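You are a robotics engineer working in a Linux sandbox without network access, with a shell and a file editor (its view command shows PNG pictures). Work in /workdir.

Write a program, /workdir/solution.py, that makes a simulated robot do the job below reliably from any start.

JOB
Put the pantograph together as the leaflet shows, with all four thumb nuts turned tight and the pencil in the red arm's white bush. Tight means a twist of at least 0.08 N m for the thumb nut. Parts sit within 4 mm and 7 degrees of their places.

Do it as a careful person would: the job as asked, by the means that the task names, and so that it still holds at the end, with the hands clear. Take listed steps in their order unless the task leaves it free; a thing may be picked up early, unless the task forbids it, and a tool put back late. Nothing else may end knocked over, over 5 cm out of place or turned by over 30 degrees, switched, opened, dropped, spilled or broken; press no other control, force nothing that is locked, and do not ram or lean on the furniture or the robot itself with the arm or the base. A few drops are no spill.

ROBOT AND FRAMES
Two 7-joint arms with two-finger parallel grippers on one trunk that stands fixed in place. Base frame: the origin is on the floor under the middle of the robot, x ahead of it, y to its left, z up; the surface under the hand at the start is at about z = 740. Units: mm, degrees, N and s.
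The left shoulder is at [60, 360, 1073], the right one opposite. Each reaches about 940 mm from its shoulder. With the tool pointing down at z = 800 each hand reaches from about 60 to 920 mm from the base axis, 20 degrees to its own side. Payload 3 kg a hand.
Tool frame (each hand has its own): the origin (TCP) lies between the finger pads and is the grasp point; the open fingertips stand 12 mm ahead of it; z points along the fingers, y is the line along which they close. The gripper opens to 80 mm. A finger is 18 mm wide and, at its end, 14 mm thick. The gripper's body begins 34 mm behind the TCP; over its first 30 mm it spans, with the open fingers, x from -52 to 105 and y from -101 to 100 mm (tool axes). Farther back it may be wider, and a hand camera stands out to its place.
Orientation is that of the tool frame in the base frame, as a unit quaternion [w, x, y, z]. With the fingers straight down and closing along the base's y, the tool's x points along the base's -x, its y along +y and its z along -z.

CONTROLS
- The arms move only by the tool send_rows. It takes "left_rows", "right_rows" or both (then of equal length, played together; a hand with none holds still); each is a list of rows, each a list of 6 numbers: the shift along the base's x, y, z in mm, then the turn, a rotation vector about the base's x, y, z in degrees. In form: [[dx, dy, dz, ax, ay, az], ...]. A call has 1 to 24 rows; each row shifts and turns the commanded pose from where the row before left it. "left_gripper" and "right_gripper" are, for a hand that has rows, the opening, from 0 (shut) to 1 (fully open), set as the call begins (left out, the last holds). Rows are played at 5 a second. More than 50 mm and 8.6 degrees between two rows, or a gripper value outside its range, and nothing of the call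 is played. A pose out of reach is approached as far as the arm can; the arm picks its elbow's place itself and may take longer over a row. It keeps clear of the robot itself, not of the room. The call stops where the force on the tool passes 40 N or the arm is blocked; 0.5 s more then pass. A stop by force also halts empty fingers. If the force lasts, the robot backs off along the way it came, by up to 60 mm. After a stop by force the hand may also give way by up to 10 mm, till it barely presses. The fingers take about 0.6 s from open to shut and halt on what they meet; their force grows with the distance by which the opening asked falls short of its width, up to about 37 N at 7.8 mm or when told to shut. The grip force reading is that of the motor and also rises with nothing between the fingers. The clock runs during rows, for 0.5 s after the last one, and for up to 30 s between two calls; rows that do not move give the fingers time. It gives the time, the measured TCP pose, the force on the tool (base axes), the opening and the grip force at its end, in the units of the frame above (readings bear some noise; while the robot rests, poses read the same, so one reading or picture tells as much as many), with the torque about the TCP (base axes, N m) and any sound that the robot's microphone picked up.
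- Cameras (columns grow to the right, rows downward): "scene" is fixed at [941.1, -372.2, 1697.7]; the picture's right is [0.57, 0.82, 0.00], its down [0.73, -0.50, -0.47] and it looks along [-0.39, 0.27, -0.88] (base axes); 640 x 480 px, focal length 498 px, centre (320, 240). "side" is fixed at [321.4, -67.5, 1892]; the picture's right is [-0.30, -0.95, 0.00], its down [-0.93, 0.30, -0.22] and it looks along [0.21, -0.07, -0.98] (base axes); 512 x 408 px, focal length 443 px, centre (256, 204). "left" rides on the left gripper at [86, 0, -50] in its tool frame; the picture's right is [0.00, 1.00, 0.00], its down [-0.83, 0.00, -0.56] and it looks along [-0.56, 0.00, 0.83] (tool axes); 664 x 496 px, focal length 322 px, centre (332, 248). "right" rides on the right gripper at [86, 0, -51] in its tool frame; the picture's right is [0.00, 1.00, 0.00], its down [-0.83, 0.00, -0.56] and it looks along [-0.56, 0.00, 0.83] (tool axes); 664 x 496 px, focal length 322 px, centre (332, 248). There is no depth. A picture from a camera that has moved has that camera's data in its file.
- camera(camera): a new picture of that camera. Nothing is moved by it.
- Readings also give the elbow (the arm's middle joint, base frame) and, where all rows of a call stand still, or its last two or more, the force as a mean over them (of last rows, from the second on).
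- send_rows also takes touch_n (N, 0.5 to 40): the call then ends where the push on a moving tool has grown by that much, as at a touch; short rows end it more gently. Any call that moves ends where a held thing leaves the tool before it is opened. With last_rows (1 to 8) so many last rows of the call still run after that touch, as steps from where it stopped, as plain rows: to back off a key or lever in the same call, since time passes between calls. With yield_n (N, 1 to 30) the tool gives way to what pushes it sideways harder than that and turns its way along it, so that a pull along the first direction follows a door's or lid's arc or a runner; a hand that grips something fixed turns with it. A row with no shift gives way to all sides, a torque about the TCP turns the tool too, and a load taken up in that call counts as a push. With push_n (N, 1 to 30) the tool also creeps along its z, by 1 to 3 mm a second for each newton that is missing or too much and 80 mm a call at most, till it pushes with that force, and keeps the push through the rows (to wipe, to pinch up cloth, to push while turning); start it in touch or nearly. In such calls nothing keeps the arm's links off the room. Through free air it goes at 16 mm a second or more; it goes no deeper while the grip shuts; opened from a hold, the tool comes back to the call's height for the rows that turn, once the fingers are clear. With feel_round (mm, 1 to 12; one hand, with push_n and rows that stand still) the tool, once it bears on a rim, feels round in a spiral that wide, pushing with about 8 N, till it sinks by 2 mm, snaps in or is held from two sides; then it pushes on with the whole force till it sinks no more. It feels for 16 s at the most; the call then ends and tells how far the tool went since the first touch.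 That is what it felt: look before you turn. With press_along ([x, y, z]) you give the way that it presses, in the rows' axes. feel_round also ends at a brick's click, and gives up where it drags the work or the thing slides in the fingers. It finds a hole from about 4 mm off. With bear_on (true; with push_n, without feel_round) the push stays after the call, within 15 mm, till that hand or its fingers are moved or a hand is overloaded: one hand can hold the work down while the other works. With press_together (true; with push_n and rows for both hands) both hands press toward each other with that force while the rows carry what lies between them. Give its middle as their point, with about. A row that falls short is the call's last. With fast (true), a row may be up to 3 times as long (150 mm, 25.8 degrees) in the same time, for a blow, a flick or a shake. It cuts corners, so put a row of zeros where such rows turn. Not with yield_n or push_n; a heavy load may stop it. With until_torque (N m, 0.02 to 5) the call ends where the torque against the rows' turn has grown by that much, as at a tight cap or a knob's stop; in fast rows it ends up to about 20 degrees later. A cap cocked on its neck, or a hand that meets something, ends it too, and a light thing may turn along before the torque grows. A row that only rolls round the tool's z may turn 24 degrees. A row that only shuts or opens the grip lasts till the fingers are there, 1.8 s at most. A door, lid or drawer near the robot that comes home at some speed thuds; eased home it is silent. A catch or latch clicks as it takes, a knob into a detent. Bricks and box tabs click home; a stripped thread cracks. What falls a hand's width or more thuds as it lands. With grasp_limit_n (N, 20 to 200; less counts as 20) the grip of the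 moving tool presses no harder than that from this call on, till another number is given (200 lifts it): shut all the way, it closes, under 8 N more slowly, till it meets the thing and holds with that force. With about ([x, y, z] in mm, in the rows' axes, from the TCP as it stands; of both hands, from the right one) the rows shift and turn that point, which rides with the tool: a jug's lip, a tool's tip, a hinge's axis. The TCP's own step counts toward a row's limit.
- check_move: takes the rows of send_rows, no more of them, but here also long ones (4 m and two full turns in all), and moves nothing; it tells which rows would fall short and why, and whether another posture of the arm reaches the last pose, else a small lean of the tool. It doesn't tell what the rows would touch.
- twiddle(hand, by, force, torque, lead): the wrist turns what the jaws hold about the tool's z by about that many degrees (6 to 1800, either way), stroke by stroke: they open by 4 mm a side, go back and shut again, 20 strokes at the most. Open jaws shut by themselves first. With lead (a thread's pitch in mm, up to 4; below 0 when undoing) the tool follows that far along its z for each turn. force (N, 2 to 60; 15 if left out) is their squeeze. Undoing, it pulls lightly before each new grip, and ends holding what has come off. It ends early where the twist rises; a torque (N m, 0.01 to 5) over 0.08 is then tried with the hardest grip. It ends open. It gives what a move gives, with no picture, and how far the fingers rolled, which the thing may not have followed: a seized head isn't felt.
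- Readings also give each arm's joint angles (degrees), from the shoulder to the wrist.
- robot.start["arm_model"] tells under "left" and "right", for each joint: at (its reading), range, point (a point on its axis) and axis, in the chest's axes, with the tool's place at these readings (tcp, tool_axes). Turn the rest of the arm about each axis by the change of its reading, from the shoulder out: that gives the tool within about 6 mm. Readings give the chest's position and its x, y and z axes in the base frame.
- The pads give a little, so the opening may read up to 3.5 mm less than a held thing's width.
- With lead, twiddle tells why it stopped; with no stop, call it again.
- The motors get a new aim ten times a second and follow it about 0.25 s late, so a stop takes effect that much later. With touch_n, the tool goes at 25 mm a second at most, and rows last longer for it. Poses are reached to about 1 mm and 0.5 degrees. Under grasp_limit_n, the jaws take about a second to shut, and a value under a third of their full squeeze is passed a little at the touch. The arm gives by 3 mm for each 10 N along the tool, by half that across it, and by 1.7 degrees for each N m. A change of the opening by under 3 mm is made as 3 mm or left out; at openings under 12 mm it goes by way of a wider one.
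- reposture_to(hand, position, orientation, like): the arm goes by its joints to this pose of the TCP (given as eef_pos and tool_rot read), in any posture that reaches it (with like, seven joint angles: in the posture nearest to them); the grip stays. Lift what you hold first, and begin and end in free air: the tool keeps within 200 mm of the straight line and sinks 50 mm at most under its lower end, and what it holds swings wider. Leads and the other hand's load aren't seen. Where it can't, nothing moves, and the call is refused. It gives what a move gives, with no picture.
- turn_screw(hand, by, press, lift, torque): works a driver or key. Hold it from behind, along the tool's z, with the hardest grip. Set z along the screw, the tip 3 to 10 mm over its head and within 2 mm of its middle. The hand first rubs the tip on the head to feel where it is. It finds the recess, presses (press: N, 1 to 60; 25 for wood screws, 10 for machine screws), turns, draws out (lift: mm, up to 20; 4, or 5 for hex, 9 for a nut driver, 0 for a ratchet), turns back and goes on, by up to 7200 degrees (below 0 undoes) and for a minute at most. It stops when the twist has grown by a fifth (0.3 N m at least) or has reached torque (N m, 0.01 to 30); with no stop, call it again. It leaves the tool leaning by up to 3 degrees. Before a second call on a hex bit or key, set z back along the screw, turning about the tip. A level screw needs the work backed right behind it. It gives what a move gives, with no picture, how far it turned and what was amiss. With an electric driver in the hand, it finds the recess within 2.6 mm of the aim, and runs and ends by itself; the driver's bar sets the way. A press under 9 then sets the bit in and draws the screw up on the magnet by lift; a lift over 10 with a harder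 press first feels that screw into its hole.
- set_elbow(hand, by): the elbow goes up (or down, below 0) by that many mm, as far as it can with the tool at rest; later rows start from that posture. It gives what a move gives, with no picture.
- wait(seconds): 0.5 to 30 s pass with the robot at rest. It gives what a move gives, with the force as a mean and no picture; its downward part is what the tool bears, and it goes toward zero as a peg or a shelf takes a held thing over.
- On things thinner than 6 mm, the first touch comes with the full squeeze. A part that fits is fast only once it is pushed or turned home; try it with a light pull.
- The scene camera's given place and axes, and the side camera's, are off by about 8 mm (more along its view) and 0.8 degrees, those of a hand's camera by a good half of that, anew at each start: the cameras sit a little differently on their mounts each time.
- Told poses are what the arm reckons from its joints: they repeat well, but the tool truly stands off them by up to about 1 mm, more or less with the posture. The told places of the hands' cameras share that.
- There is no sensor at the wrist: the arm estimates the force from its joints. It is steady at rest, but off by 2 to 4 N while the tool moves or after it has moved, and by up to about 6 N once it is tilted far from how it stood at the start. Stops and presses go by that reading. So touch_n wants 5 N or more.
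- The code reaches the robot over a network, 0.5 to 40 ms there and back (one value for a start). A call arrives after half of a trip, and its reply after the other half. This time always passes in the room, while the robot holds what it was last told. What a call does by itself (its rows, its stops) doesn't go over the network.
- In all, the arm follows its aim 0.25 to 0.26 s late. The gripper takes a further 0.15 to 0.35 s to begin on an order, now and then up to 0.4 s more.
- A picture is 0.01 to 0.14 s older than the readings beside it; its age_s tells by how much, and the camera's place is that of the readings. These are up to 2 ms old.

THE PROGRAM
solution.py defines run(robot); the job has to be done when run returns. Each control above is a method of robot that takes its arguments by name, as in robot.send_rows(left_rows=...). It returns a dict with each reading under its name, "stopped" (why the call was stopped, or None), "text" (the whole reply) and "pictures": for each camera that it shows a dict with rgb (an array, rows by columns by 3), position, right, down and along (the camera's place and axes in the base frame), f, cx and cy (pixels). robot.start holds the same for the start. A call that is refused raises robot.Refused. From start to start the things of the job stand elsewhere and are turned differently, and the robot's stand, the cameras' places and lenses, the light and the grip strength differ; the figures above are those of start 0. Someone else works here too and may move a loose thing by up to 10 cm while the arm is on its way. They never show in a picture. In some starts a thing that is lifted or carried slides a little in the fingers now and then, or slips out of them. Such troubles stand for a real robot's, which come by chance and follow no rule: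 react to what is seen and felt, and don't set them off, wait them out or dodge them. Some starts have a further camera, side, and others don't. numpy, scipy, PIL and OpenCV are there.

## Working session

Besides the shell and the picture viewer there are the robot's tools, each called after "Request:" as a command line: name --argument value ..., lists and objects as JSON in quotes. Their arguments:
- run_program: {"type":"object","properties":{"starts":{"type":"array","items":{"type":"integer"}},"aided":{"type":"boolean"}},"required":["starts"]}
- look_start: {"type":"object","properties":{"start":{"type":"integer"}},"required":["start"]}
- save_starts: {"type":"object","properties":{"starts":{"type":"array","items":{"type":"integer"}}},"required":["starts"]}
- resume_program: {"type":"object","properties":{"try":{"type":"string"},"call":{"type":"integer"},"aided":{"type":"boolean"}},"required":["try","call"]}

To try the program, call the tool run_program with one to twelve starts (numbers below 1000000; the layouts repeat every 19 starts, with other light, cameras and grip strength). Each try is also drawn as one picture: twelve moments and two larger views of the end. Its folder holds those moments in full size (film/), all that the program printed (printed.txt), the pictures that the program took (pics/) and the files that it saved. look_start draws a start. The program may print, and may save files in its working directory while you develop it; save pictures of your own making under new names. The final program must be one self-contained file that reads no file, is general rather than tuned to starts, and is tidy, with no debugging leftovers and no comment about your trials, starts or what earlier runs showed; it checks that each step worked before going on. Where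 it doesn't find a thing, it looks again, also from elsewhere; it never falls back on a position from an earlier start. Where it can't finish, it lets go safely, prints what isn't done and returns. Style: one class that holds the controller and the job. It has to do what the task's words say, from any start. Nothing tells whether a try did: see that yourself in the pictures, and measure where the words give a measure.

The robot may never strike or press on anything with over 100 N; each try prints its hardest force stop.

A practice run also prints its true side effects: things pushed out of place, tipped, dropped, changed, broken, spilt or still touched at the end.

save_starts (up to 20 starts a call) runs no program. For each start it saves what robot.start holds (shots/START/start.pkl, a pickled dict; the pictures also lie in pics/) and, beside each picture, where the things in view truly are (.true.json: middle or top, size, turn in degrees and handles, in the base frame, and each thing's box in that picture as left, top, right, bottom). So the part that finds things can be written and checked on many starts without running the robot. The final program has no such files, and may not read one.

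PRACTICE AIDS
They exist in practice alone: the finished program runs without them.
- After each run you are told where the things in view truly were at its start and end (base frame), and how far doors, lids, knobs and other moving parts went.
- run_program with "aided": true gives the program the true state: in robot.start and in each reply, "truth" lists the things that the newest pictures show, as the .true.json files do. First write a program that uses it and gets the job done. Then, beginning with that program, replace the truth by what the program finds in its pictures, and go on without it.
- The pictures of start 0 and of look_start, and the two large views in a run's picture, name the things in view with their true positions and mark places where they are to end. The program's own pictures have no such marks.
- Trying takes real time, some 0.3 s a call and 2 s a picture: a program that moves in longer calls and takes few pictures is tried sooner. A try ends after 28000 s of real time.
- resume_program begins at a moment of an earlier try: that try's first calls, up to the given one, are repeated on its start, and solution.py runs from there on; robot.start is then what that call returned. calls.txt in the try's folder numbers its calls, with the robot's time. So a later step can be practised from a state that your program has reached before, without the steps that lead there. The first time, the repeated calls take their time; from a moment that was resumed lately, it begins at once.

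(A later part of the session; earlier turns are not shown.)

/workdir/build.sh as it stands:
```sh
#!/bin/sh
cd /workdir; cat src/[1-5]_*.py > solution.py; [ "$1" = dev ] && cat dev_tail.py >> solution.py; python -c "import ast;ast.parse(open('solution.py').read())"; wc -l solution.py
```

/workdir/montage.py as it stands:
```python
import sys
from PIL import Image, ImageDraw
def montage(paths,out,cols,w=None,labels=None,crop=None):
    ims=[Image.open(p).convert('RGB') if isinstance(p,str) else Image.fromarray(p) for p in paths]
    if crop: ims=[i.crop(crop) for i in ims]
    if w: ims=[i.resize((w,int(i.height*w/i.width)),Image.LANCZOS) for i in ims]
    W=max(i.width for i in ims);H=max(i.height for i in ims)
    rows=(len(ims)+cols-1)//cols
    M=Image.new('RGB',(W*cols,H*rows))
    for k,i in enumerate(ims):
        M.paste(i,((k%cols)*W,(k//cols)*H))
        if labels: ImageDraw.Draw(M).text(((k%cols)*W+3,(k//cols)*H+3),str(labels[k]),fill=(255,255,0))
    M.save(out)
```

```bash
cd /workdir && cat src/3_motion.py src/4_world.py
```

```text
class PantographJob:
    """The controller of both arms and the job that they do."""

    def __init__(self, robot):
        self.robot = robot
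        self.reading = robot.start
        chest = np.array(robot.start["chest position"], float)
        self.shoulder = {hand: chest + robot.start["arm_model"][hand]["point"][0] for hand in SIDE}
        self.bias = {hand: [np.zeros(3)] for hand in SIDE}
        self.mount = {hand: np.eye(4) for hand in SIDE}
        self.tint = {hand: np.ones(3) for hand in SIDE}
        self.held = {hand: None for hand in SIDE}
        self.table = TABLE_HEIGHT
        self.board = self.leaflet = self.holder = None
        self.loose, self.fitted = [], []
        self.missed = None
        self.failed_grips = []

    # ------------------------------------------------------------------ moving

    def pose(self, hand):
        w, x, y, z = self.reading[hand + "_tool_rot"]
        point = self.reading[hand + "_eef_pos"] + np.mean(self.bias[hand][-12:], axis=0)
        near_yaw = heading(point - self.shoulder[hand]) + SIDE[hand] * self.reading[hand + "_joint angles"][6]
        return pose_of(frame(point, Rotation.from_quat([x, y, z, w]).as_matrix()), near_yaw)

    def pose_for(self, hand, tool):
        """The pose of a tool frame, with the yaw that lies in the wrist's range."""
        return pose_of(tool, heading(tool[:3, 3] - self.shoulder[hand]) - 45 * SIDE[hand])

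    def opening(self, hand):
        return self.reading[hand + "_opening"]

    def send(self, hand, rows, opening=None, **options):
        """Plays rows; returns why they were stopped, or None."""
        if opening is not None:
            options[hand + "_gripper"] = float(np.clip(opening / FULL_OPENING, 0, 1))
        rows = np.round(rows, 3).tolist()
        for first in range(0, len(rows), 24):
            self.reading = self.robot.send_rows(**{hand + "_rows": rows[first:first + 24]}, **options)
            if self.reading["stopped"]:
                break
        self.check_hold(hand)
        return self.reading["stopped"]

    def check_hold(self, hand):
        """Notices when the fingers have lost what they held."""
        held = self.held[hand]
        if held and self.opening(hand) < max(2.0, held.width / 2):
            self.held[hand], self.missed = None, self.pose(hand)[:3]
            raise RuntimeError(f"the {held.kind} slipped out of the fingers")

    def set_fingers(self, hand, opening):
        self.send(hand, [np.zeros(6)], opening)

    def move(self, hand, *goals, step=36.0, **options):
        """Moves through poses in straight lines; returns why it was stopped, or None."""
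        rows, last = [], self.pose(hand)
        for goal in goals:
            change = goal - last
            count = int(np.ceil(max(norm(change[:3]) / step, norm(change[3:]) / 7.5, 1e-6)))
            path = np.linspace(last, goal, count + 1)
            rows += [np.r_[b[:3] - a[:3], Rotation.from_matrix(axes_of(b) @ axes_of(a).T).as_rotvec(degrees=True)]
                     for a, b in zip(path, path[1:])]
            last = goal
        return self.send(hand, rows + [np.zeros(6)], **options)

    def miss(self, hand, goal):
        """How far the tool is off a pose; a degree counts as two millimetres."""
        change = goal - self.pose(hand)
        return max(norm(change[:3]), 2 * norm(change[3:]))

    def settle(self, hand, goal, within=0.6):
        """Corrects the last bit that the joints' friction leaves."""
        for _ in range(4):
            if self.miss(hand, goal) < within or self.move(hand, goal, step=10):
                break
        return self.miss(hand, goal) < 3

    def strain(self, hand, pose):
        """Grows from 0 in an easy posture to 1 at the limits of reach and wrist turn."""
        along = axes_of(pose)[:, 2]
        outward = pose[:3] - WRIST_BACK * along - self.shoulder[hand]
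        reach = norm(outward - WRIST_ASIDE * unit(outward - along * (outward @ along)))
        cramp = 1 - (norm(outward) - SHORTEST_REACH) / 90
        wrist_turn = abs(SIDE[hand] * (pose[5] - heading(outward)) + 45) + 50 * max(cramp, 0)
        return max(0.0, 1 - (LONGEST_REACH - reach) / 90, cramp, 1 - (148 - wrist_turn) / 50)

    def clearance(self, hand, pose, opening, obstacles, load=None):
        """Least distance of the fingers, a load and (with a margin) the hand from the obstacles."""
        axes = axes_of(pose)
        finger = FINGER_POINTS + [0, opening / 2, 0]
        near = np.vstack([finger, finger * [1, -1, 1]] + ([] if load is None else [load])) @ axes.T + pose[:3]
        wrist = pose[:3] - WRIST_BACK * axes[:, 2]
        forearm = wrist + np.outer(np.arange(60, 361, 50), unit(self.shoulder[hand] - wrist))
        body = np.vstack([HAND_POINTS @ axes.T + pose[:3], forearm - 60 * UP,
                          forearm + 60 * np.cross(unit(forearm[1] - forearm[0]), UP),
                          forearm - 60 * np.cross(unit(forearm[1] - forearm[0]), UP)])
        least = min(60.0, body[:, 2].min() - self.table - 4, near[:, 2].min() - self.table)
        for points, margin in ((near, 0.0), (body, 4.0)):
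            low, high = points.min(0), points.max(0)
            for box in obstacles:
                extent = np.abs(box.axes) @ box.half
                if np.maximum(low - box.centre - extent, box.centre - extent - high).max() < least + margin:
                    least = min(least, distance_to(box, points).min() - margin)
        return least

    def route(self, hand, goal):
        """Poses that lead to the goal over the things on the table and clear of the leaflet and the other hand."""
        start, held = self.pose(hand), self.held[hand]
        obstacles = self.obstacles() + self.hand_solids(OTHER[hand])
        load = carry(held.grip, LOAD_POINTS[held.kind]) if held else None

        def room(pose):
            return self.clearance(hand, pose, self.opening(hand), obstacles, load) if self.strain(hand, pose) < 1.3 else -9.0

        wanted = min(12.0, room(start) - 1, room(goal) - 1)
        top = max(start[2], goal[2])
        best, best_room = None, min(1.0, wanted)
        for back, height in product((0, 70, 150, 260), (top, top + 45, self.table + 330)):
            way = self.detour(start, goal, back, height)
            least = np.inf
            for a, b in zip([start] + way, way):
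                count = int(max(norm((b - a)[:3]) / 20, norm((b - a)[3:]) / 10)) + 2
                least = min([least] + [room(pose) for pose in np.linspace(a, b, count)[1:]])
                if least < min(wanted, best_room):
                    break
            if least >= wanted:
                return way
            if least > best_room:
                best, best_room = way, least
        require(best is not None, f"the {hand} hand found no clear way")
        return best

    @staticmethod
    def detour(start, goal, back, height):
        """Corners of a way that rises to a height and draws back toward the robot."""
        sides = []
        for end in (start, goal):
            corners = []
            if height > end[2] + 5:
                end = shifted(end, [0, 0, height - end[2]])
                corners.append(end)
            if back and end[0] > 390:
                corners.append(shifted(end, [-min(back, end[0] - 380), 0, 0]))
            sides.append(corners)
        return sides[0] + sides[1][::-1] + [goal]

    def hand_solids(self, hand):
        tool = frame_of(self.pose(hand))
        return [solid(tool, brick(*box)) for box in HAND_BOXES + [((-10, -60, -34), (10, 60, FINGERTIP))]]

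    def travel(self, hand, goal, opening=None):
        """Goes to a pose in free air, once the other hand has made room if it is idle."""
        other = OTHER[hand]
        if self.leaflet is not None and not self.held[hand] and not self.held[other]:
            self.park(other)
        self.go(hand, goal, opening)

    def go(self, hand, goal, opening=None):
        require(not self.move(hand, *self.route(hand, goal), opening=opening), f"the {hand} hand was stopped on its way")
        if abs(self.reading[hand + "_joint angles"][2]) > 35 and self.strain(hand, goal) < 0.5:
            self.reading = self.robot.set_elbow(hand=hand, by=200)
        require(self.settle(hand, goal, within=2.0), f"the {hand} hand did not get to its goal")

    def park(self, hand):
        parked = pose_at([380, SIDE[hand] * 500, self.table + 240])
        if self.miss(hand, parked) > 10:
            self.go(hand, parked)

    def rise(self, hand, height):
        self.move(hand, shifted(self.pose(hand), height * UP), step=15)

    def lower(self, hand, goal, step):
        """Goes down gently until it touches something; gives the height left to the goal."""
        self.move(hand, goal, step=step, touch_n=6)
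        return self.pose(hand)[2] - goal[2]

    # ------------------------------------------------------------------ seeing

    def shoot(self, hand):
        """Takes a picture with a hand's camera."""
        picture = self.robot.camera(camera=hand)["pictures"][hand]
        axes = Rotation.from_matrix(np.transpose([picture["right"], picture["down"], picture["along"]]))
        told = frame(picture["position"], axes.as_matrix())
        tool = told @ inv(frame(CAMERA_PLACE, CAMERA_AXES))
        self.bias[hand].append(tool[:3, 3] - self.reading[hand + "_eef_pos"])
        return SimpleNamespace(hand=hand, picture=picture, told=told, tool=tool, opening=self.opening(hand))

    def develop(self, shot):
        """The view of a picture, with true colours and camera place, and without the fingers."""
        picture = shot.picture
        view = make_view(picture["rgb"] / self.tint[shot.hand], shot.told @ self.mount[shot.hand], picture["f"],
                         (picture["cx"] - 0.5, picture["cy"] - 0.5), np.ones(picture["rgb"].shape[:2], np.uint8))
        finger = FINGER_OUTLINE + [0, shot.opening / 2 + 1, 0]
        view = hiding(view, [carry(shot.tool, finger), carry(shot.tool, finger * [1, -1, 1])])
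        return altered(view, told=shot.told, tool=shot.tool)

    def photograph(self, hand):
        return self.develop(self.shoot(hand))

    def obstacles(self, *ignored):
        things = [thing for thing in self.loose + self.fitted if not any(thing is other for other in ignored)]
        scenery = [("board", self.board), ("fittings", self.board), ("leaflet", self.leaflet), ("holder", self.holder)]
        return [body for kind, place in scenery + [(thing.kind, thing.place) for thing in things]
                if place is not None for body in solids(kind, place)]

    def level_at(self, point):
        """The height of the surface on which a thing at this point would rest."""
        for kind, place in (("board", self.board), ("holder", self.holder)):
            if place is not None:
                body = solids(kind, place)[0]
                if distance_to(body, np.array([[*point[:2], body.centre[2]]]))[0] < 0:
                    return body.centre[2] + body.half[2]
        return self.table

    def locate_board(self, views):
        above = from_above(views, self.table + BOARD_THICKNESS, 2.5)
        score, place = spot_flat(above, SHAPES["board"], self.table + BOARD_THICKNESS, range(-30, 31, 2))[0]
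        self.board = place if score > 0.45 else None

    def locate_leaflet(self, views):
        """Finds the leaflet's foot on the table, then fits the leaning sheet."""
        above = from_above(views, self.table, 2.5)
        above = hiding(altered(above, seen=above.seen * table_top(above, 14)), [carry(self.board, sheet(*BLANK_PAPER, 0))], 5)
        foot = [("white", sheet((0, -LEAFLET_HALF), (40, LEAFLET_HALF), 0))]
        matches = []
        for _, place in spot_flat(above, foot, self.table, range(-40, 41, 2), 3):
            leaning = place @ frame(LEAFLET_RISE * UP, turn([0, -LEAFLET_SLOPE, 0]))
            for guess in [align(view, SHAPES["leaflet"], [leaning], 25)[1] for view in views if shows(view, place[:3, 3], -150)]:
                guess = refine(views, SHAPES["leaflet"], guess, (10, 10, 0.1, 0.02, 0.05, 2), place[:3, :3], (8, 4, 2))
                matches.append((sum(match_score(view, SHAPES["leaflet"], guess, 3) for view in views), guess))
        score, place = max(matches, key=lambda match: match[0], default=(0, None))
        self.leaflet = place if score > 0.5 else None

    def locate_holder(self, views):
        above = from_above(views, self.table + HOLDER_HEIGHT, 2.5)
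        above = hiding(above, [body.corners for body in solids("board", self.board)], 0)
        score, place = spot_flat(above, SHAPES["holder"], self.table, range(0, 180, 5))[0]
        if score > 0.55:
            self.holder = refine(views, SHAPES["holder"], place, (4, 4, 0.5, 0.1, 0.1, 3))

    def uncluttered(self, view):
        """The view without the leaflet and what is fixed or fitted on the board."""
        bodies = solids("leaflet", self.leaflet) + solids("fittings", self.board)
        bodies += [body for thing in self.fitted for body in solids(thing.kind, thing.place)]
        return hiding(view, [body.corners for body in bodies] + [carry(self.board, sheet(*PICTURE, 0))])

    def identify(self, view, colour, pixel, level):
        """The small thing on a level that best explains a patch of colour, with its score."""
        spot = lift(view, pixel, (level + 11) * UP) - 11 * UP
        if colour == "black":
            choices = [("stud", [frame(spot, turn_z(yaw)) for yaw in range(0, 90, 15)]),
                       ("stud", lying(spot + BLOCK_HALF * UP, BLOCK_HEIGHT / 2))]
        else:
            choices = [("nut", [frame(spot)]), ("pencil", lying(spot + COLLAR_RADIUS * UP, np.mean(COLLAR)))]
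        distance = norm(spot - view.camera[:3, 3])
        best = SimpleNamespace(score=0.0)
        for kind, places in choices:
            if best.score < 0.75:
                place = align(view, SHAPES[kind], places, int(13 * view.focal / distance) + 2)[1]
                place = refine([view], SHAPES[kind], place, (2, 2, 0.05, 0.1, 0.1, 8))
                score = match_score(view, SHAPES[kind], place)
                if score > best.score + 0.03 and self.level_at(middle_of(kind, place)) == level:
                    best = SimpleNamespace(kind=kind, place=place, score=score)
        return best

    def small_things(self, view):
        """The studs, nuts and pencil that lie loose in a view."""
        clean = self.uncluttered(view)
        on_table = table_top(view) | 1 - hiding(view, [solids("board", self.board)[0].corners]).seen
        found = []
        for colour in ("black", "brass"):
            for pixel, radius in blobs(clean, colour):
                ray = lift(view, pixel, self.table * UP) - view.camera[:3, 3]
                if on_table[int(pixel[1]), int(pixel[0])] and unit(ray)[2] < -0.5 and 3 < radius * norm(ray) / view.focal < 30:
                    levels = {self.level_at(lift(view, pixel, (self.table + height) * UP)) for height in (11, 25)}
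                    found += [self.identify(clean, colour, pixel, level) for level in levels]
        return distinct([thing for thing in found
                         if thing.score > LEAST_SCORE[thing.kind] and shown_part(view, SHAPES[thing.kind], thing.place) > 0.93])

    def arms(self, view):
        """The loose arms in a view, on their rest or on the table."""
        clean = hiding(self.uncluttered(view), [solids("board", self.board)[0].corners], 0)
        level = self.table + REST_HEIGHT
        above = from_above([clean], level + ARM_THICKNESS, 3.0)
        found = []
        for kind in ARM_HOLES:
            yaws = range(0, 360 if kind == "red arm" else 180, 4)
            found += [self.fit_arm(view, kind, guess) for score, guess in
                      spot_flat(above, SHAPES[kind][:1] + SHAPES[kind][3:], level, yaws, 6 if kind == "short arm" else 2) if score > 0.25]
        return distinct([thing for thing in found
                         if thing.score > LEAST_SCORE[thing.kind] and shown_part(view, SHAPES[thing.kind], thing.place) > 0.93])

    def fit_arm(self, view, kind, guess):
        """The arm that lies near a frame, with the score of its worst matching part."""
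        shape, distance = SHAPES[kind], norm(guess[:3, 3] - view.camera[:3, 3])
        top = project(view, guess[:3, 3] + ARM_THICKNESS * UP)
        guesses = [frame(lift(view, top, (level + ARM_THICKNESS) * UP) - ARM_THICKNESS * UP, turn_z(heading(guess[:3, 0]) + yaw))
                   for level, yaw in product((self.table, self.table + REST_HEIGHT), (-1.5, 0, 1.5))]
        place = align(view, shape, guesses, int(10 * view.focal / distance) + 2)[1]
        place = refine([view], shape, place, (3, 3, 0.5, 0.2, 0.2, 2), place[:3, :3])
        return SimpleNamespace(kind=kind, place=place, score=strict_score(view, shape, place))

    def take_stock(self, view, found):
        """Brings the list of loose things up to date with those found in a view."""
        def gone(thing):
            middle = middle_of(thing.kind, thing.place)
            return shows(view, middle) and sample(view.maps["table"] * view.seen, project(view, middle[None]))[0] > 0.8

        self.loose = found + [old for old in self.loose if not gone(old) and not any(overlap(old, new) for new in found)]

    def viewpoint(self, hand, target, distance, lean, yaw=0.0):
        """A safe pose with the camera aimed at a target, or as near to that as the arm gets."""
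        axes = turn_z(yaw) @ turn([0, lean, 0]) @ DOWN
        ideal = pose_of(frame(target - axes @ (CAMERA_PLACE + distance * CAMERA_AXES[:, 2]), axes), yaw)
        easy, obstacles = np.array([470.0, SIDE[hand] * 250.0, ideal[2] + 60]), self.obstacles()
        for share in np.linspace(0, 1, 16):
            pose = shifted(ideal, share * (easy - ideal[:3]))
            if self.strain(hand, pose) < 0.7 and self.clearance(hand, pose, FULL_OPENING, obstacles) > 25:
                break
        return pose

    def survey(self):
        """Finds the scenery and the loose things, and calibrates the hand cameras on the board."""
        shots = {hand: [] for hand in SIDE}
        for poses in SURVEY_POSES:
            for hand, pose in poses:
                self.travel(hand, pose, FULL_OPENING)
                shots[hand].append(self.shoot(hand))
            self.tint = {hand: table_tint([shot.picture["rgb"] for shot in shots[hand]]) for hand in SIDE}
            views = [self.develop(shot) for shot in shots["left"] + shots["right"]]
            self.locate_board(views)
            if self.board is not None:
                self.locate_leaflet(views)
            if self.leaflet is not None:
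                break
        require(self.leaflet is not None, "the board or the leaflet was not found")
        for hand in SIDE:
            self.calibrate_camera(hand, shots[hand])
        views = {hand: [self.develop(shot) for shot in shots[hand]] for hand in SIDE}
        self.locate_leaflet(views["left"] + views["right"])
        self.locate_holder(views["left"] + views["right"])
        for view in views["left"] + views["right"]:
            self.take_stock(view, self.small_things(view))
        for view in views["left"]:
            self.take_stock(view, self.arms(view))

    def calibrate_camera(self, hand, far_shots):
        for distance in (220, 250, 280):
            views = []
            for lean, yaw in ((0, 0), (5, -50), (28, 0), (5, 45)):
                self.travel(hand, self.viewpoint(hand, carry(self.board, (35, 0, 0)), distance, lean, SIDE[hand] * yaw))
                views.append(self.photograph(hand))
            board, mount, error = calibrate(views, [self.develop(shot) for shot in far_shots], self.board)
            if error < 0.5:
                self.board, self.mount[hand], self.table = board, mount, board[2, 3] - BOARD_THICKNESS
                return
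        raise RuntimeError(f"the {hand} camera could not be calibrated")

    def search(self, kind):
        """Looks over the table, first around the place where something was last missed, until it finds this kind."""
        spots = [np.array([x, y, self.table]) for x, y in product((330, 560, 790), (-450, -230, 0, 230, 450))]
        near = self.missed if self.missed is not None else self.board[:3, 3] + [0, 300 if kind in ARM_HOLES else -200, 0]
        spots = [np.r_[near[:2], self.table]] + sorted(spots, key=lambda spot: norm(spot - near))
        for (lean, yaw), spot in product(((25, 0), (10, -50), (10, 50)), spots):
            hand = "left" if spot[1] > 0 else "right"
            self.travel(hand, self.viewpoint(hand, spot, 300, lean, yaw), FULL_OPENING)
            view = self.photograph(hand)
            self.take_stock(view, self.arms(view) if kind in ARM_HOLES else self.small_things(view))
            if any(thing.kind == kind for thing in self.loose):
                return
        raise LookupError(f"no {kind} was found")

    def inspect(self, hand, thing):
        """Looks at a thing from close above; gives the things seen."""
        view = self.photograph(hand)
        if thing.kind in ARM_HOLES:
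            found = [arm for arm in [self.fit_arm(view, thing.kind, thing.place)] if arm.score > LEAST_SCORE[thing.kind]]
        else:
            found = self.small_things(view)
        self.loose = [other for other in self.loose if other is not thing]
        self.take_stock(view, found)
        if not any(overlap(thing, new) for new in found):
            self.missed = thing.place[:3, 3]
        return found

    def measure_grip(self, hand, view):
        """Finds how the held thing sits in the fingers now."""
        held, axes = self.held[hand], view.tool[:3, :3]
        shape, matches = SHAPES[held.kind], []
        for slips in ([(0, 0)], product(range(-6, 13, 3), range(-36, 37, 6))):
            guesses = [view.tool @ nudged(np.eye(4), np.array([0, 0, drop, 0, pitch, 0])) @ held.grip for drop, pitch in slips]
            place = align(view, shape, guesses, (4, 16), axes[:, 2])[1]
            place = refine([view], shape, place, (1.5, 0.7, 1, 0.4, 1.5, 0.5), axes)
            matches.append((strict_score(view, shape, place), place))
            if matches[0][0] > 0.5:
                break
        score, place = max(matches, key=lambda match: match[0])
        require(score > 0.25, f"the {held.kind} is not seen in the fingers")
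        held.grip = inv(view.tool) @ place

    def sight_board(self, hand, view):
        """The board's frame as this camera sees it from here."""
        held = self.held[hand]
        bodies = solids(held.kind, view.tool @ held.grip) if held else []
        bodies += solids("fittings", self.board) + [body for thing in self.fitted for body in solids(thing.kind, thing.place)]
        return refine([hiding(view, [body.corners for body in bodies])], SHAPES["board"], self.board,
                      (0.3, 0.3, 0.15, 0.02, 0.02, 0.05), reaches=(6, 3, 2))
```

```bash
cd /workdir && cat src/5_job.py dev_tail.py t6.py
```

```text
    # ------------------------------------------------------------------ planning

    @staticmethod
    def holds(thing):
        """The ways to hold a thing: the TCP in its frame, the tool's yaws, its width, what the hold is good for, a cost."""
        around = np.arange(0, 360, 15)
        if thing.kind in ARM_HOLES:
            yaw = heading(thing.place[:3, 0])
            spots = (0,) if thing.kind == "short arm" else (0, -LINK / 2, LINK / 2)
            return [((x, 0, z), [yaw + flip], 2 * ARM_HALF, "fit", abs(x) / 15 + (z > 10) * 3)
                    for x, z, flip in product(spots, (7.5, 13.3), (0, 180))]
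        if thing.kind == "nut":
            return [((0, 0, 15), around, 2 * NUT_RADIUS, "fit", 0), ((0, 0, 20), around, 2 * NUT_RADIUS, "move", 2)]
        if thing.place[2, 2] > 0.7:
            faces = heading(thing.place[:3, 0]) + np.arange(0, 360, 90)
            return [((0, 0, 24), faces, 2 * BLOCK_HALF, "fit", 0), ((0, 0, 28), faces, 2 * BLOCK_HALF, "fit", 2),
                    ((0, 0, 36), around, 2 * PIN_RADIUS, "move", 0)]
        yaw = heading(thing.place[:3, 2])
        thick, length, thin = (np.mean(COLLAR), PENCIL_LENGTH, [(53, PENCIL_RADIUS), (14, PENCIL_RADIUS)]) \
            if thing.kind == "pencil" else (BLOCK_HEIGHT / 2, STUD_HEIGHT, [(36, PIN_RADIUS)])
        return ([((5.7, 0, thick), [yaw], 16, "upend", 0), ((5.7, 0, thick), [yaw + 180], 16, "move", 0)]
                + [((5.7, 0, z), [yaw + flip], 2 * radius, "move", 2) for (z, radius), flip in product(thin, (0, 180))]
                + [((5.7, y, length / 2), [yaw + side], length, "move", 4 + abs(y) / 2)
                   for y, side in product((0, -4.5, 4.5), (90, -90))])

    def awkwardness(self, hand, pose, opening, obstacles, sweep=0):
        """The cost of working at a pose and turning clockwise from it; infinite where that can't be done."""
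        poses = [pose - [0, 0, 0, 0, 0, angle] for angle in range(0, sweep + 1, 15)]
        strain = max(self.strain(hand, pose) for pose in poses + [shifted(pose, HOVER * UP)])
        if strain > 1:
            return np.inf
        room = min(self.clearance(hand, pose, opening, obstacles) for pose in poses)
        return np.inf if room < 0.6 else 4 * strain ** 2 + 6 / min(room, 12)

    def choose_seat(self, hand, grip, width, goal, obstacles, near=None):
        """The cost and the frame of the goal's seat that suits this grip best."""
        choices = [(np.inf, None)]
        for seat in goal.seats:
            pose = self.pose_for(hand, seat @ inv(grip))
            cost = self.awkwardness(hand, shifted(pose, goal.drop * UP), width + 10, obstacles, goal.sweep)
            choices.append((cost + (0 if near is None else abs(pose[5] - near[5]) / 90), seat))
        return min(choices, key=lambda choice: choice[0])

    def staging(self, kind, attitude, obstacles):
        """The goal of setting a thing down on the blank paper, to take it up again better."""
        lowest = min(body.corners[:, 2].min() for body in solids(kind, frame(axes=attitude)))
        for spot in STAGING:
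            middle = carry(self.board, (*spot, 0.5))
            if all(distance_to(body, middle[None] + 12 * UP)[0] > 30 for body in obstacles if norm(body.half) < 150):
                break
        yaws = range(0, 360, 15)
        if attitude[2, 2] < 0.7:
            yaws = np.arange(-75, 76, 15) - heading(attitude[:, 2])
        seats = [frame(axes=turn_z(yaw) @ attitude) for yaw in yaws]
        seats = [frame(np.r_[(middle - middle_of(kind, seat))[:2], middle[2] - lowest]) @ seat for seat in seats]
        return SimpleNamespace(seats=seats, entry=0.0, drop=0.0, sweep=0)

    def plan_grasp(self, thing, goal, limit):
        """The cheapest way under a limit to take a thing up, straight for its goal or by way of the paper."""
        obstacles = self.obstacles(thing)
        staging = self.staging(thing.kind, thing.place[:3, :3], obstacles)
        staged = norm((middle_of(thing.kind, staging.seats[0]) - middle_of(thing.kind, thing.place))[:2]) < 25
        best = None
        for lean, hand, (spot, yaws, width, use, cost) in product((0, -15, 15, -28, 28), SIDE, self.holds(thing)):
            use, cost, onward = use if lean == 0 else "move", cost + abs(lean) / 10, None
            point = carry(thing.place, spot) + (9.5 * np.sin(np.radians(abs(lean))) - FINGERTIP * (1 - np.cos(np.radians(lean)))) * UP
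            for yaw, gap in product(yaws, (5.5, 2.5)):
                tool = frame(point, turn_z(yaw) @ turn([0, lean, 0]) @ DOWN)
                pose = self.pose_for(hand, tool)
                total = cost + 6 / gap + min(self.miss(hand, shifted(pose, HOVER * UP)) / 40, 1.5) + abs(pose[5]) / 300
                total += 8 * sum(tried == hand and norm(pose - other) < 25 for tried, other in self.failed_grips)
                if total + (onward[0] if onward else 12 * (use == "move")) >= limit:
                    continue
                total += self.awkwardness(hand, pose, width + 2 * gap, obstacles)
                if total < limit and onward is None:
                    grip = inv(tool) @ thing.place
                    onward = (0 if use == "upend" else np.inf, use)
                    if use == "fit":
                        onward = (self.choose_seat(hand, grip, width, goal, obstacles)[0], use)
                    if onward[0] > 12:
                        detour = 12 + 20 * staged + self.choose_seat(hand, grip, width, staging, obstacles)[0]
                        onward = min(onward, (detour, "move"))
                if total < limit and total + onward[0] < limit:
                    limit = total + onward[0]
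                    best = SimpleNamespace(thing=thing, hand=hand, pose=pose, width=width, opening=width + 2 * gap,
                                           use=onward[1], cost=limit)
        return best

    # ------------------------------------------------------------------ handling

    def approach(self, kind, goal):
        """Brings a hand over a thing of this kind, freshly seen from there; gives the plan to take it."""
        fresh, looked = [], None
        for _ in range(10):
            if not any(thing.kind == kind for thing in self.loose):
                self.search(kind)
            plan = None
            for thing in self.loose:
                if thing.kind == kind:
                    plan = self.plan_grasp(thing, goal, plan.cost if plan else 100) or plan
            if plan is None:
                self.loose = [thing for thing in self.loose if thing.kind != kind]
                raise RuntimeError(f"no {kind} can be gripped")
            hover = shifted(plan.pose, HOVER * UP)
            if looked == plan.hand and any(thing is plan.thing for thing in fresh) and self.miss(plan.hand, hover) < 20:
                return plan
            self.failed_grips.append((plan.hand, plan.pose))
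            self.travel(plan.hand, hover, plan.opening)
            self.failed_grips.pop()
            fresh, looked = self.inspect(plan.hand, plan.thing), plan.hand
        raise RuntimeError(f"no {kind} was seen clearly")

    def grasp(self, plan):
        """Takes a thing up and lifts it."""
        hand, thing = plan.hand, plan.thing
        self.failed_grips.append((hand, plan.pose))
        top = max(body.corners[:, 2].max() for body in solids(thing.kind, thing.place))
        above = shifted(plan.pose, (top + FINGERTIP + 8 - plan.pose[2]) * UP)
        self.move(hand, above, step=15, opening=plan.opening)
        require(self.settle(hand, above), f"the {hand} hand does not reach the {thing.kind}")
        require(self.lower(hand, plan.pose, 2.5) < 3, f"the fingers met something beside the {thing.kind}")
        self.settle(hand, plan.pose, within=1.2)
        self.close_on(hand, thing.kind, thing.place, plan.width)
        self.loose = [other for other in self.loose if other is not thing]
        self.failed_grips.pop()
        self.rise(hand, HOVER)

    def close_on(self, hand, kind, place, width):
        self.set_fingers(hand, 0)
        require(max(2.0, width - 4) < self.opening(hand) < width + 2, f"the fingers did not close on the {kind}")
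        tool = frame_of(self.pose(hand))
        grip = inv(tool) @ place
        squared = Rotation.align_vectors([[0, 1, 0]], [self.flat_side(kind, grip, width)])[0].as_matrix()
        grip = frame(axes=squared) @ grip
        grip[1, 3] -= middle_of(kind, grip)[1]
        self.held[hand] = SimpleNamespace(kind=kind, grip=grip, width=width)

    @staticmethod
    def flat_side(kind, grip, width):
        """The direction in a held thing that the pads turn onto their closing line."""
        along = grip[:3, 2]
        if width > 40:
            return along * np.sign(along[1])
        if kind in ("nut", "pencil") or width < 10:
            return unit([0, 1, 0] - along * along[1])
        side = grip[:3, np.abs(grip[1, :3]).argmax()]
        return side * np.sign(side[1])

    def release(self, hand):
        held, self.held[hand] = self.held[hand], None
        self.set_fingers(hand, held.width + 9)

    def upend(self, giver):
        """Hands a thing that lay on its side to the other hand, which holds it upright; gives that hand."""
        taker, held = OTHER[giver], self.held[giver]
        meeting = {hand: pose_at([430, 0, self.table + 135], -90 * SIDE[hand], (-45 * SIDE[hand], 0)) for hand in SIDE}
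        along, width = (56.5, 2 * PENCIL_RADIUS) if held.kind == "pencil" else (37.0, 2 * PIN_RADIUS)
        self.go(taker, shifted(meeting[taker], -130 * axes_of(meeting[taker])[:, 2]), 26)
        self.go(giver, meeting[giver])
        self.measure_grip(giver, self.photograph(giver))
        place = frame_of(self.pose(giver)) @ held.grip
        axes = axes_of(meeting[taker])
        require(place[:3, 2] @ axes[:, 2] < -0.94, f"the {held.kind} has turned in the fingers")
        axes = Rotation.align_vectors([-place[:3, 2]], [axes[:, 2]])[0].as_matrix() @ axes
        pose = self.pose_for(taker, frame(carry(place, along * UP), axes))
        before = shifted(pose, -25 * axes[:, 2])
        self.move(taker, before, step=20)
        self.settle(taker, before)
        self.move(taker, pose, step=2.5, touch_n=6)
        require(self.miss(taker, pose) < 4, f"the {taker} hand did not get round the {held.kind}")
        self.close_on(taker, held.kind, place, width)
        self.held[giver] = None
        self.set_fingers(giver, 32)
        pose = self.pose(giver)
        self.move(giver, shifted(pose, -45 * axes_of(pose)[:, 2]), shifted(pose, -130 * axes_of(pose)[:, 2]), step=20)
        self.park(giver)
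        return taker

    def bring_over(self, hand, goal):
        """Holds a thing just over its seat, lined up by a picture; gives the seat and the tool's pose there."""
        held = self.held[hand]
        for _ in range(4):
            cost, seat = self.choose_seat(hand, held.grip, held.width, goal, self.obstacles(), self.pose(hand))
            require(cost < np.inf, f"the {held.kind} can't be put in its place from this grip")
            hover = shifted(self.pose_for(hand, seat @ inv(held.grip)), (goal.entry + 14) * UP)
            self.go(hand, hover)
            view = self.photograph(hand)
            self.measure_grip(hand, view)
            pose = self.pose_for(hand, self.sight_board(hand, view) @ inv(self.board) @ seat @ inv(held.grip))
            if self.miss(hand, shifted(pose, (goal.entry + 14) * UP)) < 7:
                return seat, pose
        raise RuntimeError(f"the {held.kind} does not stay put in the fingers")

    def insert(self, hand, goal):
        """Lowers the held thing into its seat, feeling for the way in if it has to; gives the seat."""
        kind = self.held[hand].kind
        for _ in range(3):
            seat, pose = self.bring_over(hand, goal)
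            above, bottom = shifted(pose, (goal.entry + 3) * UP), shifted(pose, (goal.drop or -2.5) * UP)
            self.move(hand, above, step=6)
            self.settle(hand, above, within=0.4)
            self.lower(hand, bottom, 1.3)
            if self.pose(hand)[2] - pose[2] > goal.drop + 2:
                self.send(hand, np.zeros((3, 6)), push_n=8, feel_round=3)
                self.lower(hand, np.r_[self.pose(hand)[:2], bottom[2], pose[3:]], 1.3)
            if self.pose(hand)[2] - pose[2] < goal.drop + 2:
                return seat
            self.rise(hand, pose[2] + goal.entry + 14 - self.pose(hand)[2])
        raise RuntimeError(f"the {kind} did not go into its place")

    def set_down(self, hand):
        """Puts the held thing on the blank paper."""
        held = self.held[hand]
        attitude = axes_of(self.pose(hand)) @ held.grip[:3, :3]
        upright = np.argmax(np.abs(attitude[2])) if held.kind in ("stud", "pencil") else 2
        if held.kind == "pencil" and upright != 2:
            level = unit(UP - attitude[:, 2] * attitude[2, 2])
        else:
            level = attitude[:, upright] * np.sign(attitude[2, upright])
        attitude = Rotation.align_vectors([UP], [level])[0].as_matrix() @ attitude
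        obstacles = self.obstacles()
        cost, seat = self.choose_seat(hand, held.grip, held.width, self.staging(held.kind, attitude, obstacles),
                                      obstacles, self.pose(hand))
        require(cost < np.inf, f"the {held.kind} can't be set down")
        pose = self.pose_for(hand, seat @ inv(held.grip))
        self.go(hand, shifted(pose, 22 * UP))
        self.lower(hand, shifted(pose, -2 * UP), 1.5)
        self.release(hand)
        self.loose.append(SimpleNamespace(kind=held.kind, place=seat))
        self.rise(hand, HOVER)

    def tighten(self, hand, sweep):
        """Runs the nut in the fingers down its thread, stroke by stroke, until it is tight."""
        start, turned, stops = self.pose(hand), 0.0, 0
        self.held[hand] = None
        while stops < 2:
            require(turned < 11 * 360, "the nut does not get tight")
            self.reading = self.robot.twiddle(hand=hand, by=sweep, lead=THREAD_PITCH, torque=0.2)
            turned += max(self.reading["fingers rolled"], 10)
            stops = stops + 1 if "torque" in (self.reading["stopped"] or "") else 0
            pose = shifted(start, -min(turned / 360 * THREAD_PITCH, THREAD_LENGTH) * UP)
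            self.move(hand, pose)
            self.settle(hand, pose, within=1.2)

    def is_in_place(self, hand, kind, seat):
        """Checks by a picture from above that a thing sits in its place."""
        view = self.photograph(hand)
        expected = self.sight_board(hand, view) @ inv(self.board) @ seat
        place = refine([view], SHAPES[kind], expected, (0.4, 0.4, 3, 1, 1, 0.5), reaches=(6, 3, 2))
        return match_score(view, SHAPES[kind], place) > 0.3 and norm((place - expected)[:3, 3]) < 3

    # ------------------------------------------------------------------ the job

    def steps(self):
        """The leaflet's steps: what is put where."""
        def goal(kind, name, at, level, yaws, entry, drop=0.0, sweep=0):
            seats = [self.board @ frame((*at, level), turn_z(yaw)) for yaw in yaws]
            return SimpleNamespace(kind=kind, name=name, seats=seats, entry=entry, drop=drop, sweep=sweep)

        def arm(kind, name, first, last, layer):
            level, yaw = block_top + layer * ARM_THICKNESS, heading(np.subtract(last, first))
            return goal(kind, name, np.add(first, last) / 2, level, [yaw] if kind == "red arm" else [yaw, yaw + 180],
                        pin_top - level, 0.0 if kind == "short arm" else 6.0)

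        block_top, pin_top = BLOCK_HEIGHT - POCKET_DEPTH, STUD_HEIGHT - POCKET_DEPTH
        arms_top, around = block_top + 2 * ARM_THICKNESS, range(0, 360, 15)
        order = ("far", "left", "right", "near")
        return ([goal("stud", f"the stud in the {name} pocket", POCKETS[name], -POCKET_DEPTH, (0, 90, 180, 270), POCKET_DEPTH)
                 for name in order]
                + [arm("plain arm", "the long plain arm", PIVOT, POCKETS["far"], 0),
                   arm("short arm", "the lower short arm", POCKETS["near"], POCKETS["right"], 0),
                   arm("red arm", "the red arm", POCKETS["far"], BUSH, 1),
                   arm("short arm", "the upper short arm", POCKETS["near"], POCKETS["left"], 1)]
                + [goal("nut", f"the thumb nut on the {name} stud", POCKETS[name], arms_top + THREAD_LENGTH, around,
                        pin_top - arms_top - THREAD_LENGTH, sweep=90) for name in order]
                + [goal("pencil", "the pencil in the bush", BUSH, arms_top - COLLAR[0], around, COLLAR[0])])

    def attempt(self, goal):
        """One attempt to fetch a thing and fit it."""
        for _ in range(4):
            plan = self.approach(goal.kind, goal)
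            self.grasp(plan)
            hand = self.upend(plan.hand) if plan.use == "upend" else plan.hand
            if plan.use == "fit" or (plan.use == "upend" and goal.kind == "pencil"):
                break
            self.set_down(hand)
        require(self.held[hand], f"the {goal.kind} could not be gripped so as to fit it")
        seat = self.insert(hand, goal)
        if goal.kind == "nut":
            self.tighten(hand, goal.sweep)
            seat = frame(-THREAD_LENGTH * UP) @ seat
        else:
            self.release(hand)
        self.rise(hand, HOVER)
        self.missed = seat[:3, 3]
        require(self.is_in_place(hand, goal.kind, seat), f"the {goal.kind} is not seen in its place")
        self.fitted.append(SimpleNamespace(kind=goal.kind, place=seat))
        self.missed, self.failed_grips = None, []

    def recover(self):
        """Frees both hands: what they still hold is set down, and they rise clear."""
        for hand in SIDE:
            if not self.held[hand] and self.opening(hand) < 10:
                self.set_fingers(hand, 14)
            if self.pose(hand)[2] < self.table + 90:
                self.rise(hand, self.table + 100 - self.pose(hand)[2])
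        for hand in SIDE:
            if self.held[hand]:
                self.park(OTHER[hand])
                self.set_down(hand)

    def complete(self, goal):
        for _ in range(8):
            try:
                self.recover()
                self.attempt(goal)
                return True
            except (RuntimeError, self.robot.Refused) as trouble:
                print(f"{goal.name}: {trouble}")
        return False

    def run(self):
        self.survey()
        left = self.steps()
        while left and self.complete(left[0]):
            print("Done:", left.pop(0).name)
        self.recover()
        for hand in SIDE:
            self.park(hand)
        for goal in left:
            print("Not done:", goal.name)


def run(robot):
    PantographJob(robot).run()


# ---- development wrapper
import pickle, time, traceback
np.set_printoptions(precision=1, suppress=True, linewidth=250)
LOG = []; QUIET = False
def f6(m): return np.r_[m[:3, 3], Rotation.from_matrix(m[:3, :3]).as_rotvec(degrees=True)]
def wrapm(name, before=None, after=None):
    orig = getattr(PantographJob, name)
    def f(self, *a, **k):
        t = before(self, *a, **k) if before else None
        r = orig(self, *a, **k)
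        if after: after(self, r, t, *a, **k)
        return r
    setattr(PantographJob, name, f)
def say(self, *a): print('  [%d %.0fs]' % (CALLS[0], self.reading['time_s']), *a)
def state(self): return {k: v for k, v in vars(self).items() if k not in ('robot', 'reading')}
def keep(self, r, t, hand):
    LOG.append(dict(call=CALLS[0], shot=SimpleNamespace(**{**vars(r), 'picture': {k: (cv2.imencode('.png', v)[1] if k == 'rgb' else v) for k, v in r.picture.items()}}),
                    state=pickle.dumps(state(self)), why=[f.name for f in traceback.extract_stack()[-9:] if f.name != 'f'],
                    read={k: v for k, v in self.reading.items() if k not in ('pictures', 'text', 'truth')}))
wrapm('shoot', after=keep)
wrapm('survey', after=lambda s, r, t: say(s, 'board', f6(s.board), 'loose', sorted(t.kind for t in s.loose)))
wrapm('grasp', before=lambda s, p: say(s, 'grasp', p.thing.kind, p.hand, p.pose, p.use, 'w', p.width, p.opening, 'cost %.1f score %.2f' % (p.cost, p.thing.score), 'J3 %.0f' % s.reading[p.hand + '_joint angles'][2]))
wrapm('search', before=lambda s, k: say(s, 'SEARCH', k, s.missed))
def mg(s, r, t, hand, view):
    h = s.held[hand]; say(s, 'grip change', f6(h.grip @ inv(t)), 'score %.2f' % strict_score(view, SHAPES[h.kind], view.tool @ h.grip), 'open', s.opening(hand))
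wrapm('measure_grip', before=lambda s, hand, v: s.held[hand].grip.copy(), after=mg)
wrapm('sight_board', after=lambda s, r, t, *a: say(s, 'board off', f6(inv(s.board) @ r)))
wrapm('lower', after=lambda s, r, t, hand, goal, step: say(s, 'lowered, left %.1f' % r, (s.pose(hand) - goal)[[0, 1, 3, 4, 5]], 'F', s.reading[hand + '_ft_force'], (s.reading['stopped'] or '')[-0:][:24]))
def snd(s, r, t, hand, rows, opening=None, **k):
    if 'feel_round' in k: say(s, 'FEEL', r)
    elif r and 'touch_n' not in k: say(s, 'STOP', r)
wrapm('send', after=snd)
def iip(s, r, t, hand, kind, seat):
    v = s.develop(LAST[0]); e = s.sight_board.__wrapped__(s, hand, v) @ inv(s.board) @ seat if False else seat
    p = refine([v], SHAPES[kind], e, (0.4, 0.4, 3, 1, 1, 0.5), reaches=(6, 3, 2)); say(s, 'in place', r, f6(inv(e) @ p), '%.2f' % match_score(v, SHAPES[kind], p))
LAST = [None]; wrapm('shoot', after=lambda s, r, t, h: LAST.__setitem__(0, r)); wrapm('is_in_place', after=iip)
CALLS = [0]
class Counted:
    def __init__(s, r): s.r = r
    def __getattr__(s, n):
        a = getattr(s.r, n)
        if n in ('start', 'Refused'): return a
        def f(**k):
            CALLS[0] += 1; r = a(**k)
            if n == 'twiddle': TW.append((round(r['fingers rolled']), r['strokes'], (r['stopped'] or '')[:60]))
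            if n == 'set_elbow': print('   set_elbow', r[k['hand'] + '_joint angles'])
            for key in r:
                if 'sound' in key or 'heard' in key: print('   SOUND', CALLS[0], r[key])
            return r
        return f
TW = []
def tw(s, r, t, *a): say(s, 'twiddles', len(TW), sum(x[0] for x in TW), TW[:2], TW[-3:], s.pose(a[0])); TW.clear()
wrapm('tighten', after=tw)
def run(robot):
    job = PantographJob(Counted(robot)); t = time.time()
    try: job.run()
    except Exception: traceback.print_exc(file=__import__('sys').stdout)
    pickle.dump(LOG, open('log.pkl', 'wb')); print('pictures', len(LOG), 'calls', CALLS[0], 'real %.0f' % (time.time() - t))
from dev import *
import json
for s in range(19):
    st=pickle.load(open('shots/%d/start.pkl'%s,'rb')); T={}
    for f in glob.glob('shots/%d/pics/*.true.json'%s):
        for t in json.load(open(f))['things']: T[(t['name'],tuple(t['centre']))]=t
    T=list(T.values()); get=lambda n:[t for t in T if t['name']==n]
    j=PantographJob(SimpleNamespace(start=st)); hc=np.array(get('stud holder')[0]['centre'])
    j.board=frame([hc[0]-100,hc[1]+325,754]); j.holder=frame([*hc[:2],740]); lf=get('leaflet')[0]; R=turn_z(lf['yaw']+90)
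    j.leaflet=frame(np.r_[lf['centre'][:2],743]-R[:,0]*95.5,R@turn([0,-62,0]))
    for t in T:
        k=NAME.get(t['name']); c=np.array(t['centre'],float)
        if not k: continue
        if t['tilt']>45: p=frame(c,turn_z(t['yaw']+90)@turn([0,-90,0]))@frame(-UP*(30 if k=='pencil' else 23))
        else: p=frame([*c[:2],755 if 'arm' in k else 740],turn_z(t['yaw']))
        j.loose.append(SimpleNamespace(kind=k,place=p))
    out=[]; t0=time.time()
    for g in j.steps():
        o=''
        for _ in range(3):
            plan=None
            for th in j.loose:
                if th.kind==g.kind: plan=j.plan_grasp(th,g,plan.cost if plan else 100) or plan
            if not plan: o+='NONE' if any(th.kind==g.kind for th in j.loose) else '?'; break
            j.loose=[x for x in j.loose if x is not plan.thing]; o+='%s%s%s%.0f'%(plan.hand[0].upper(),plan.use[0],'^' if norm(plan.pose[3:5])>1 else '',plan.cost)+('w%.0f'%plan.width if plan.use=='move' else '')
            if plan.use=='fit' or (plan.use=='upend' and g.kind=='pencil'): break
            sg=j.staging(g.kind,plan.thing.place[:3,:3] if plan.use=='move' else np.eye(3),j.obstacles())
            seat=j.choose_seat(plan.hand,inv(frame_of(plan.pose))@plan.thing.place,plan.width,sg,j.obstacles())[1] if plan.use=='move' else sg.seats[0]
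            j.loose.append(SimpleNamespace(kind=g.kind,place=seat))
        out.append(o); j.fitted.append(SimpleNamespace(kind=g.kind,place=frame(-THREAD_LENGTH*UP*(g.kind=='nut'))@g.seats[0]))
    print(s,' '.join(out),'t%.0f'%(time.time()-t0),flush=True)
```

```bash
cd /workdir && ./build.sh dev && ls shots runs && cat data.py dev.py
```

```text
1333 solution.py
runs:
002_start0
003_start0
004_start0
005_start0
006_start0
007_start0
008_start0
009_start1
010_start21
010_start27
011_start19
011_start20
011_start22
011_start23
011_start24
011_start25
011_start30
011_start32
011_start34
011_start36
012_start17

shots:
0
1
10
11
12
13
14
15
16
17
18
2
3
4
5
6
7
8
9
import pickle,glob,numpy as np
from PIL import Image
from montage import montage
np.set_printoptions(precision=2,suppress=True,linewidth=200)
def sets(): 
    for f in sorted(glob.glob('runs/01[01]_start*/log.pkl')): yield int(f.split('start')[1].split('/')[0]),pickle.load(open(f,'rb'))
import sys,time
from data import *
from PIL import Image
for f in ('1_head','2_vision'): exec(open('/workdir/src/%s.py'%f).read())
def told(pic): return frame(pic['position'],Rotation.from_matrix(np.transpose([pic['right'],pic['down'],pic['along']])).as_matrix())
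def view_of(l,tint=np.ones(3),mount=np.zeros(6)):
    pic=l['pic']; cam=told(pic); tool=cam@inv(frame(CAMERA_PLACE,CAMERA_AXES))
    v=make_view(pic['rgb']/tint,cam@nudged(np.eye(4),mount),pic['f'],(pic['cx']-.5,pic['cy']-.5),np.ones(pic['rgb'].shape[:2],np.uint8))
    f=FINGER_OUTLINE+[0,l['read'][l['hand']+'_opening']/2,0]
    v=hiding(v,[carry(tool,f),carry(tool,f*[1,-1,1])],3); v.tool=tool; v.told=cam; v.hand=l['hand']; return v
COL=dict(table=(0,110,110),brass=(255,220,0),red=(255,0,0),wood=(130,70,30),pale=(60,120,40),white=(200,200,200),black=(30,30,200),grey=(55,55,55))
def paint(v): return np.clip(sum(v.maps[k][...,None]*np.array(c) for k,c in COL.items())*(.4+.6*v.seen[...,None]),0,255).astype(np.uint8)
def draw(v,items,k=2,im=None):
    if im is None: im=cv2.resize(np.clip(v.rgb*(.5+.5*v.seen[...,None])*1.25,0,255).astype(np.uint8),None,fx=k,fy=k,interpolation=cv2.INTER_CUBIC)
    for it in items:
        for r in outline(v,SHAPES[it[0]] if isinstance(it[0],str) else it[0],it[1]):
            for p in r.pixels:
                if abs(p).max()<3000: cv2.circle(im,tuple(np.round(((p+.5)*k-.5)*16).astype(int).tolist()),8,it[2] if len(it)>2 else (0,255,0),-1,cv2.LINE_AA,4)
    return im
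def crop(v,im,P,r,k=2):
    c=((project(v,np.array(P,float))+.5)*k).astype(int); im=np.pad(im,((600,600),(600,600),(0,0))); c=np.clip(c,-200,1500)+600
    return im[c[1]-r:c[1]+r,c[0]-r:c[0]+r]
def tints(D): return {h:table_tint([l['pic']['rgb'] for l in D['log'] if l['hand']==h and l['tag']=='survey']) for h in SIDE}
exec(''.join(open('/workdir/src/%s.py'%f).read() for f in ('3_motion','4_world','5_job')))
def job_of(s,D):
    C=pickle.load(open('cal.pkl','rb')); t,M,BB=C[s]
    j=PantographJob(SimpleNamespace(start=pickle.load(open('shots/0/start.pkl','rb'))))
    j.tint=t; j.mount={h:nudged(np.eye(4),M[h]) for h in SIDE}; j.board=BB['right']; j.table=j.board[2,3]-14
    for l in D['log']:
        c=told(l['pic']); l['shot']=SimpleNamespace(hand=l['hand'],picture=l['pic'],told=c,tool=c@inv(frame(CAMERA_PLACE,CAMERA_AXES)),opening=l['read'][l['hand']+'_opening'])
    return j
NAME={'joint stud':'stud','thumb nut':'nut','weighted pencil':'pencil','short arm':'short arm','long plain arm':'plain arm','long red arm':'red arm'}
```

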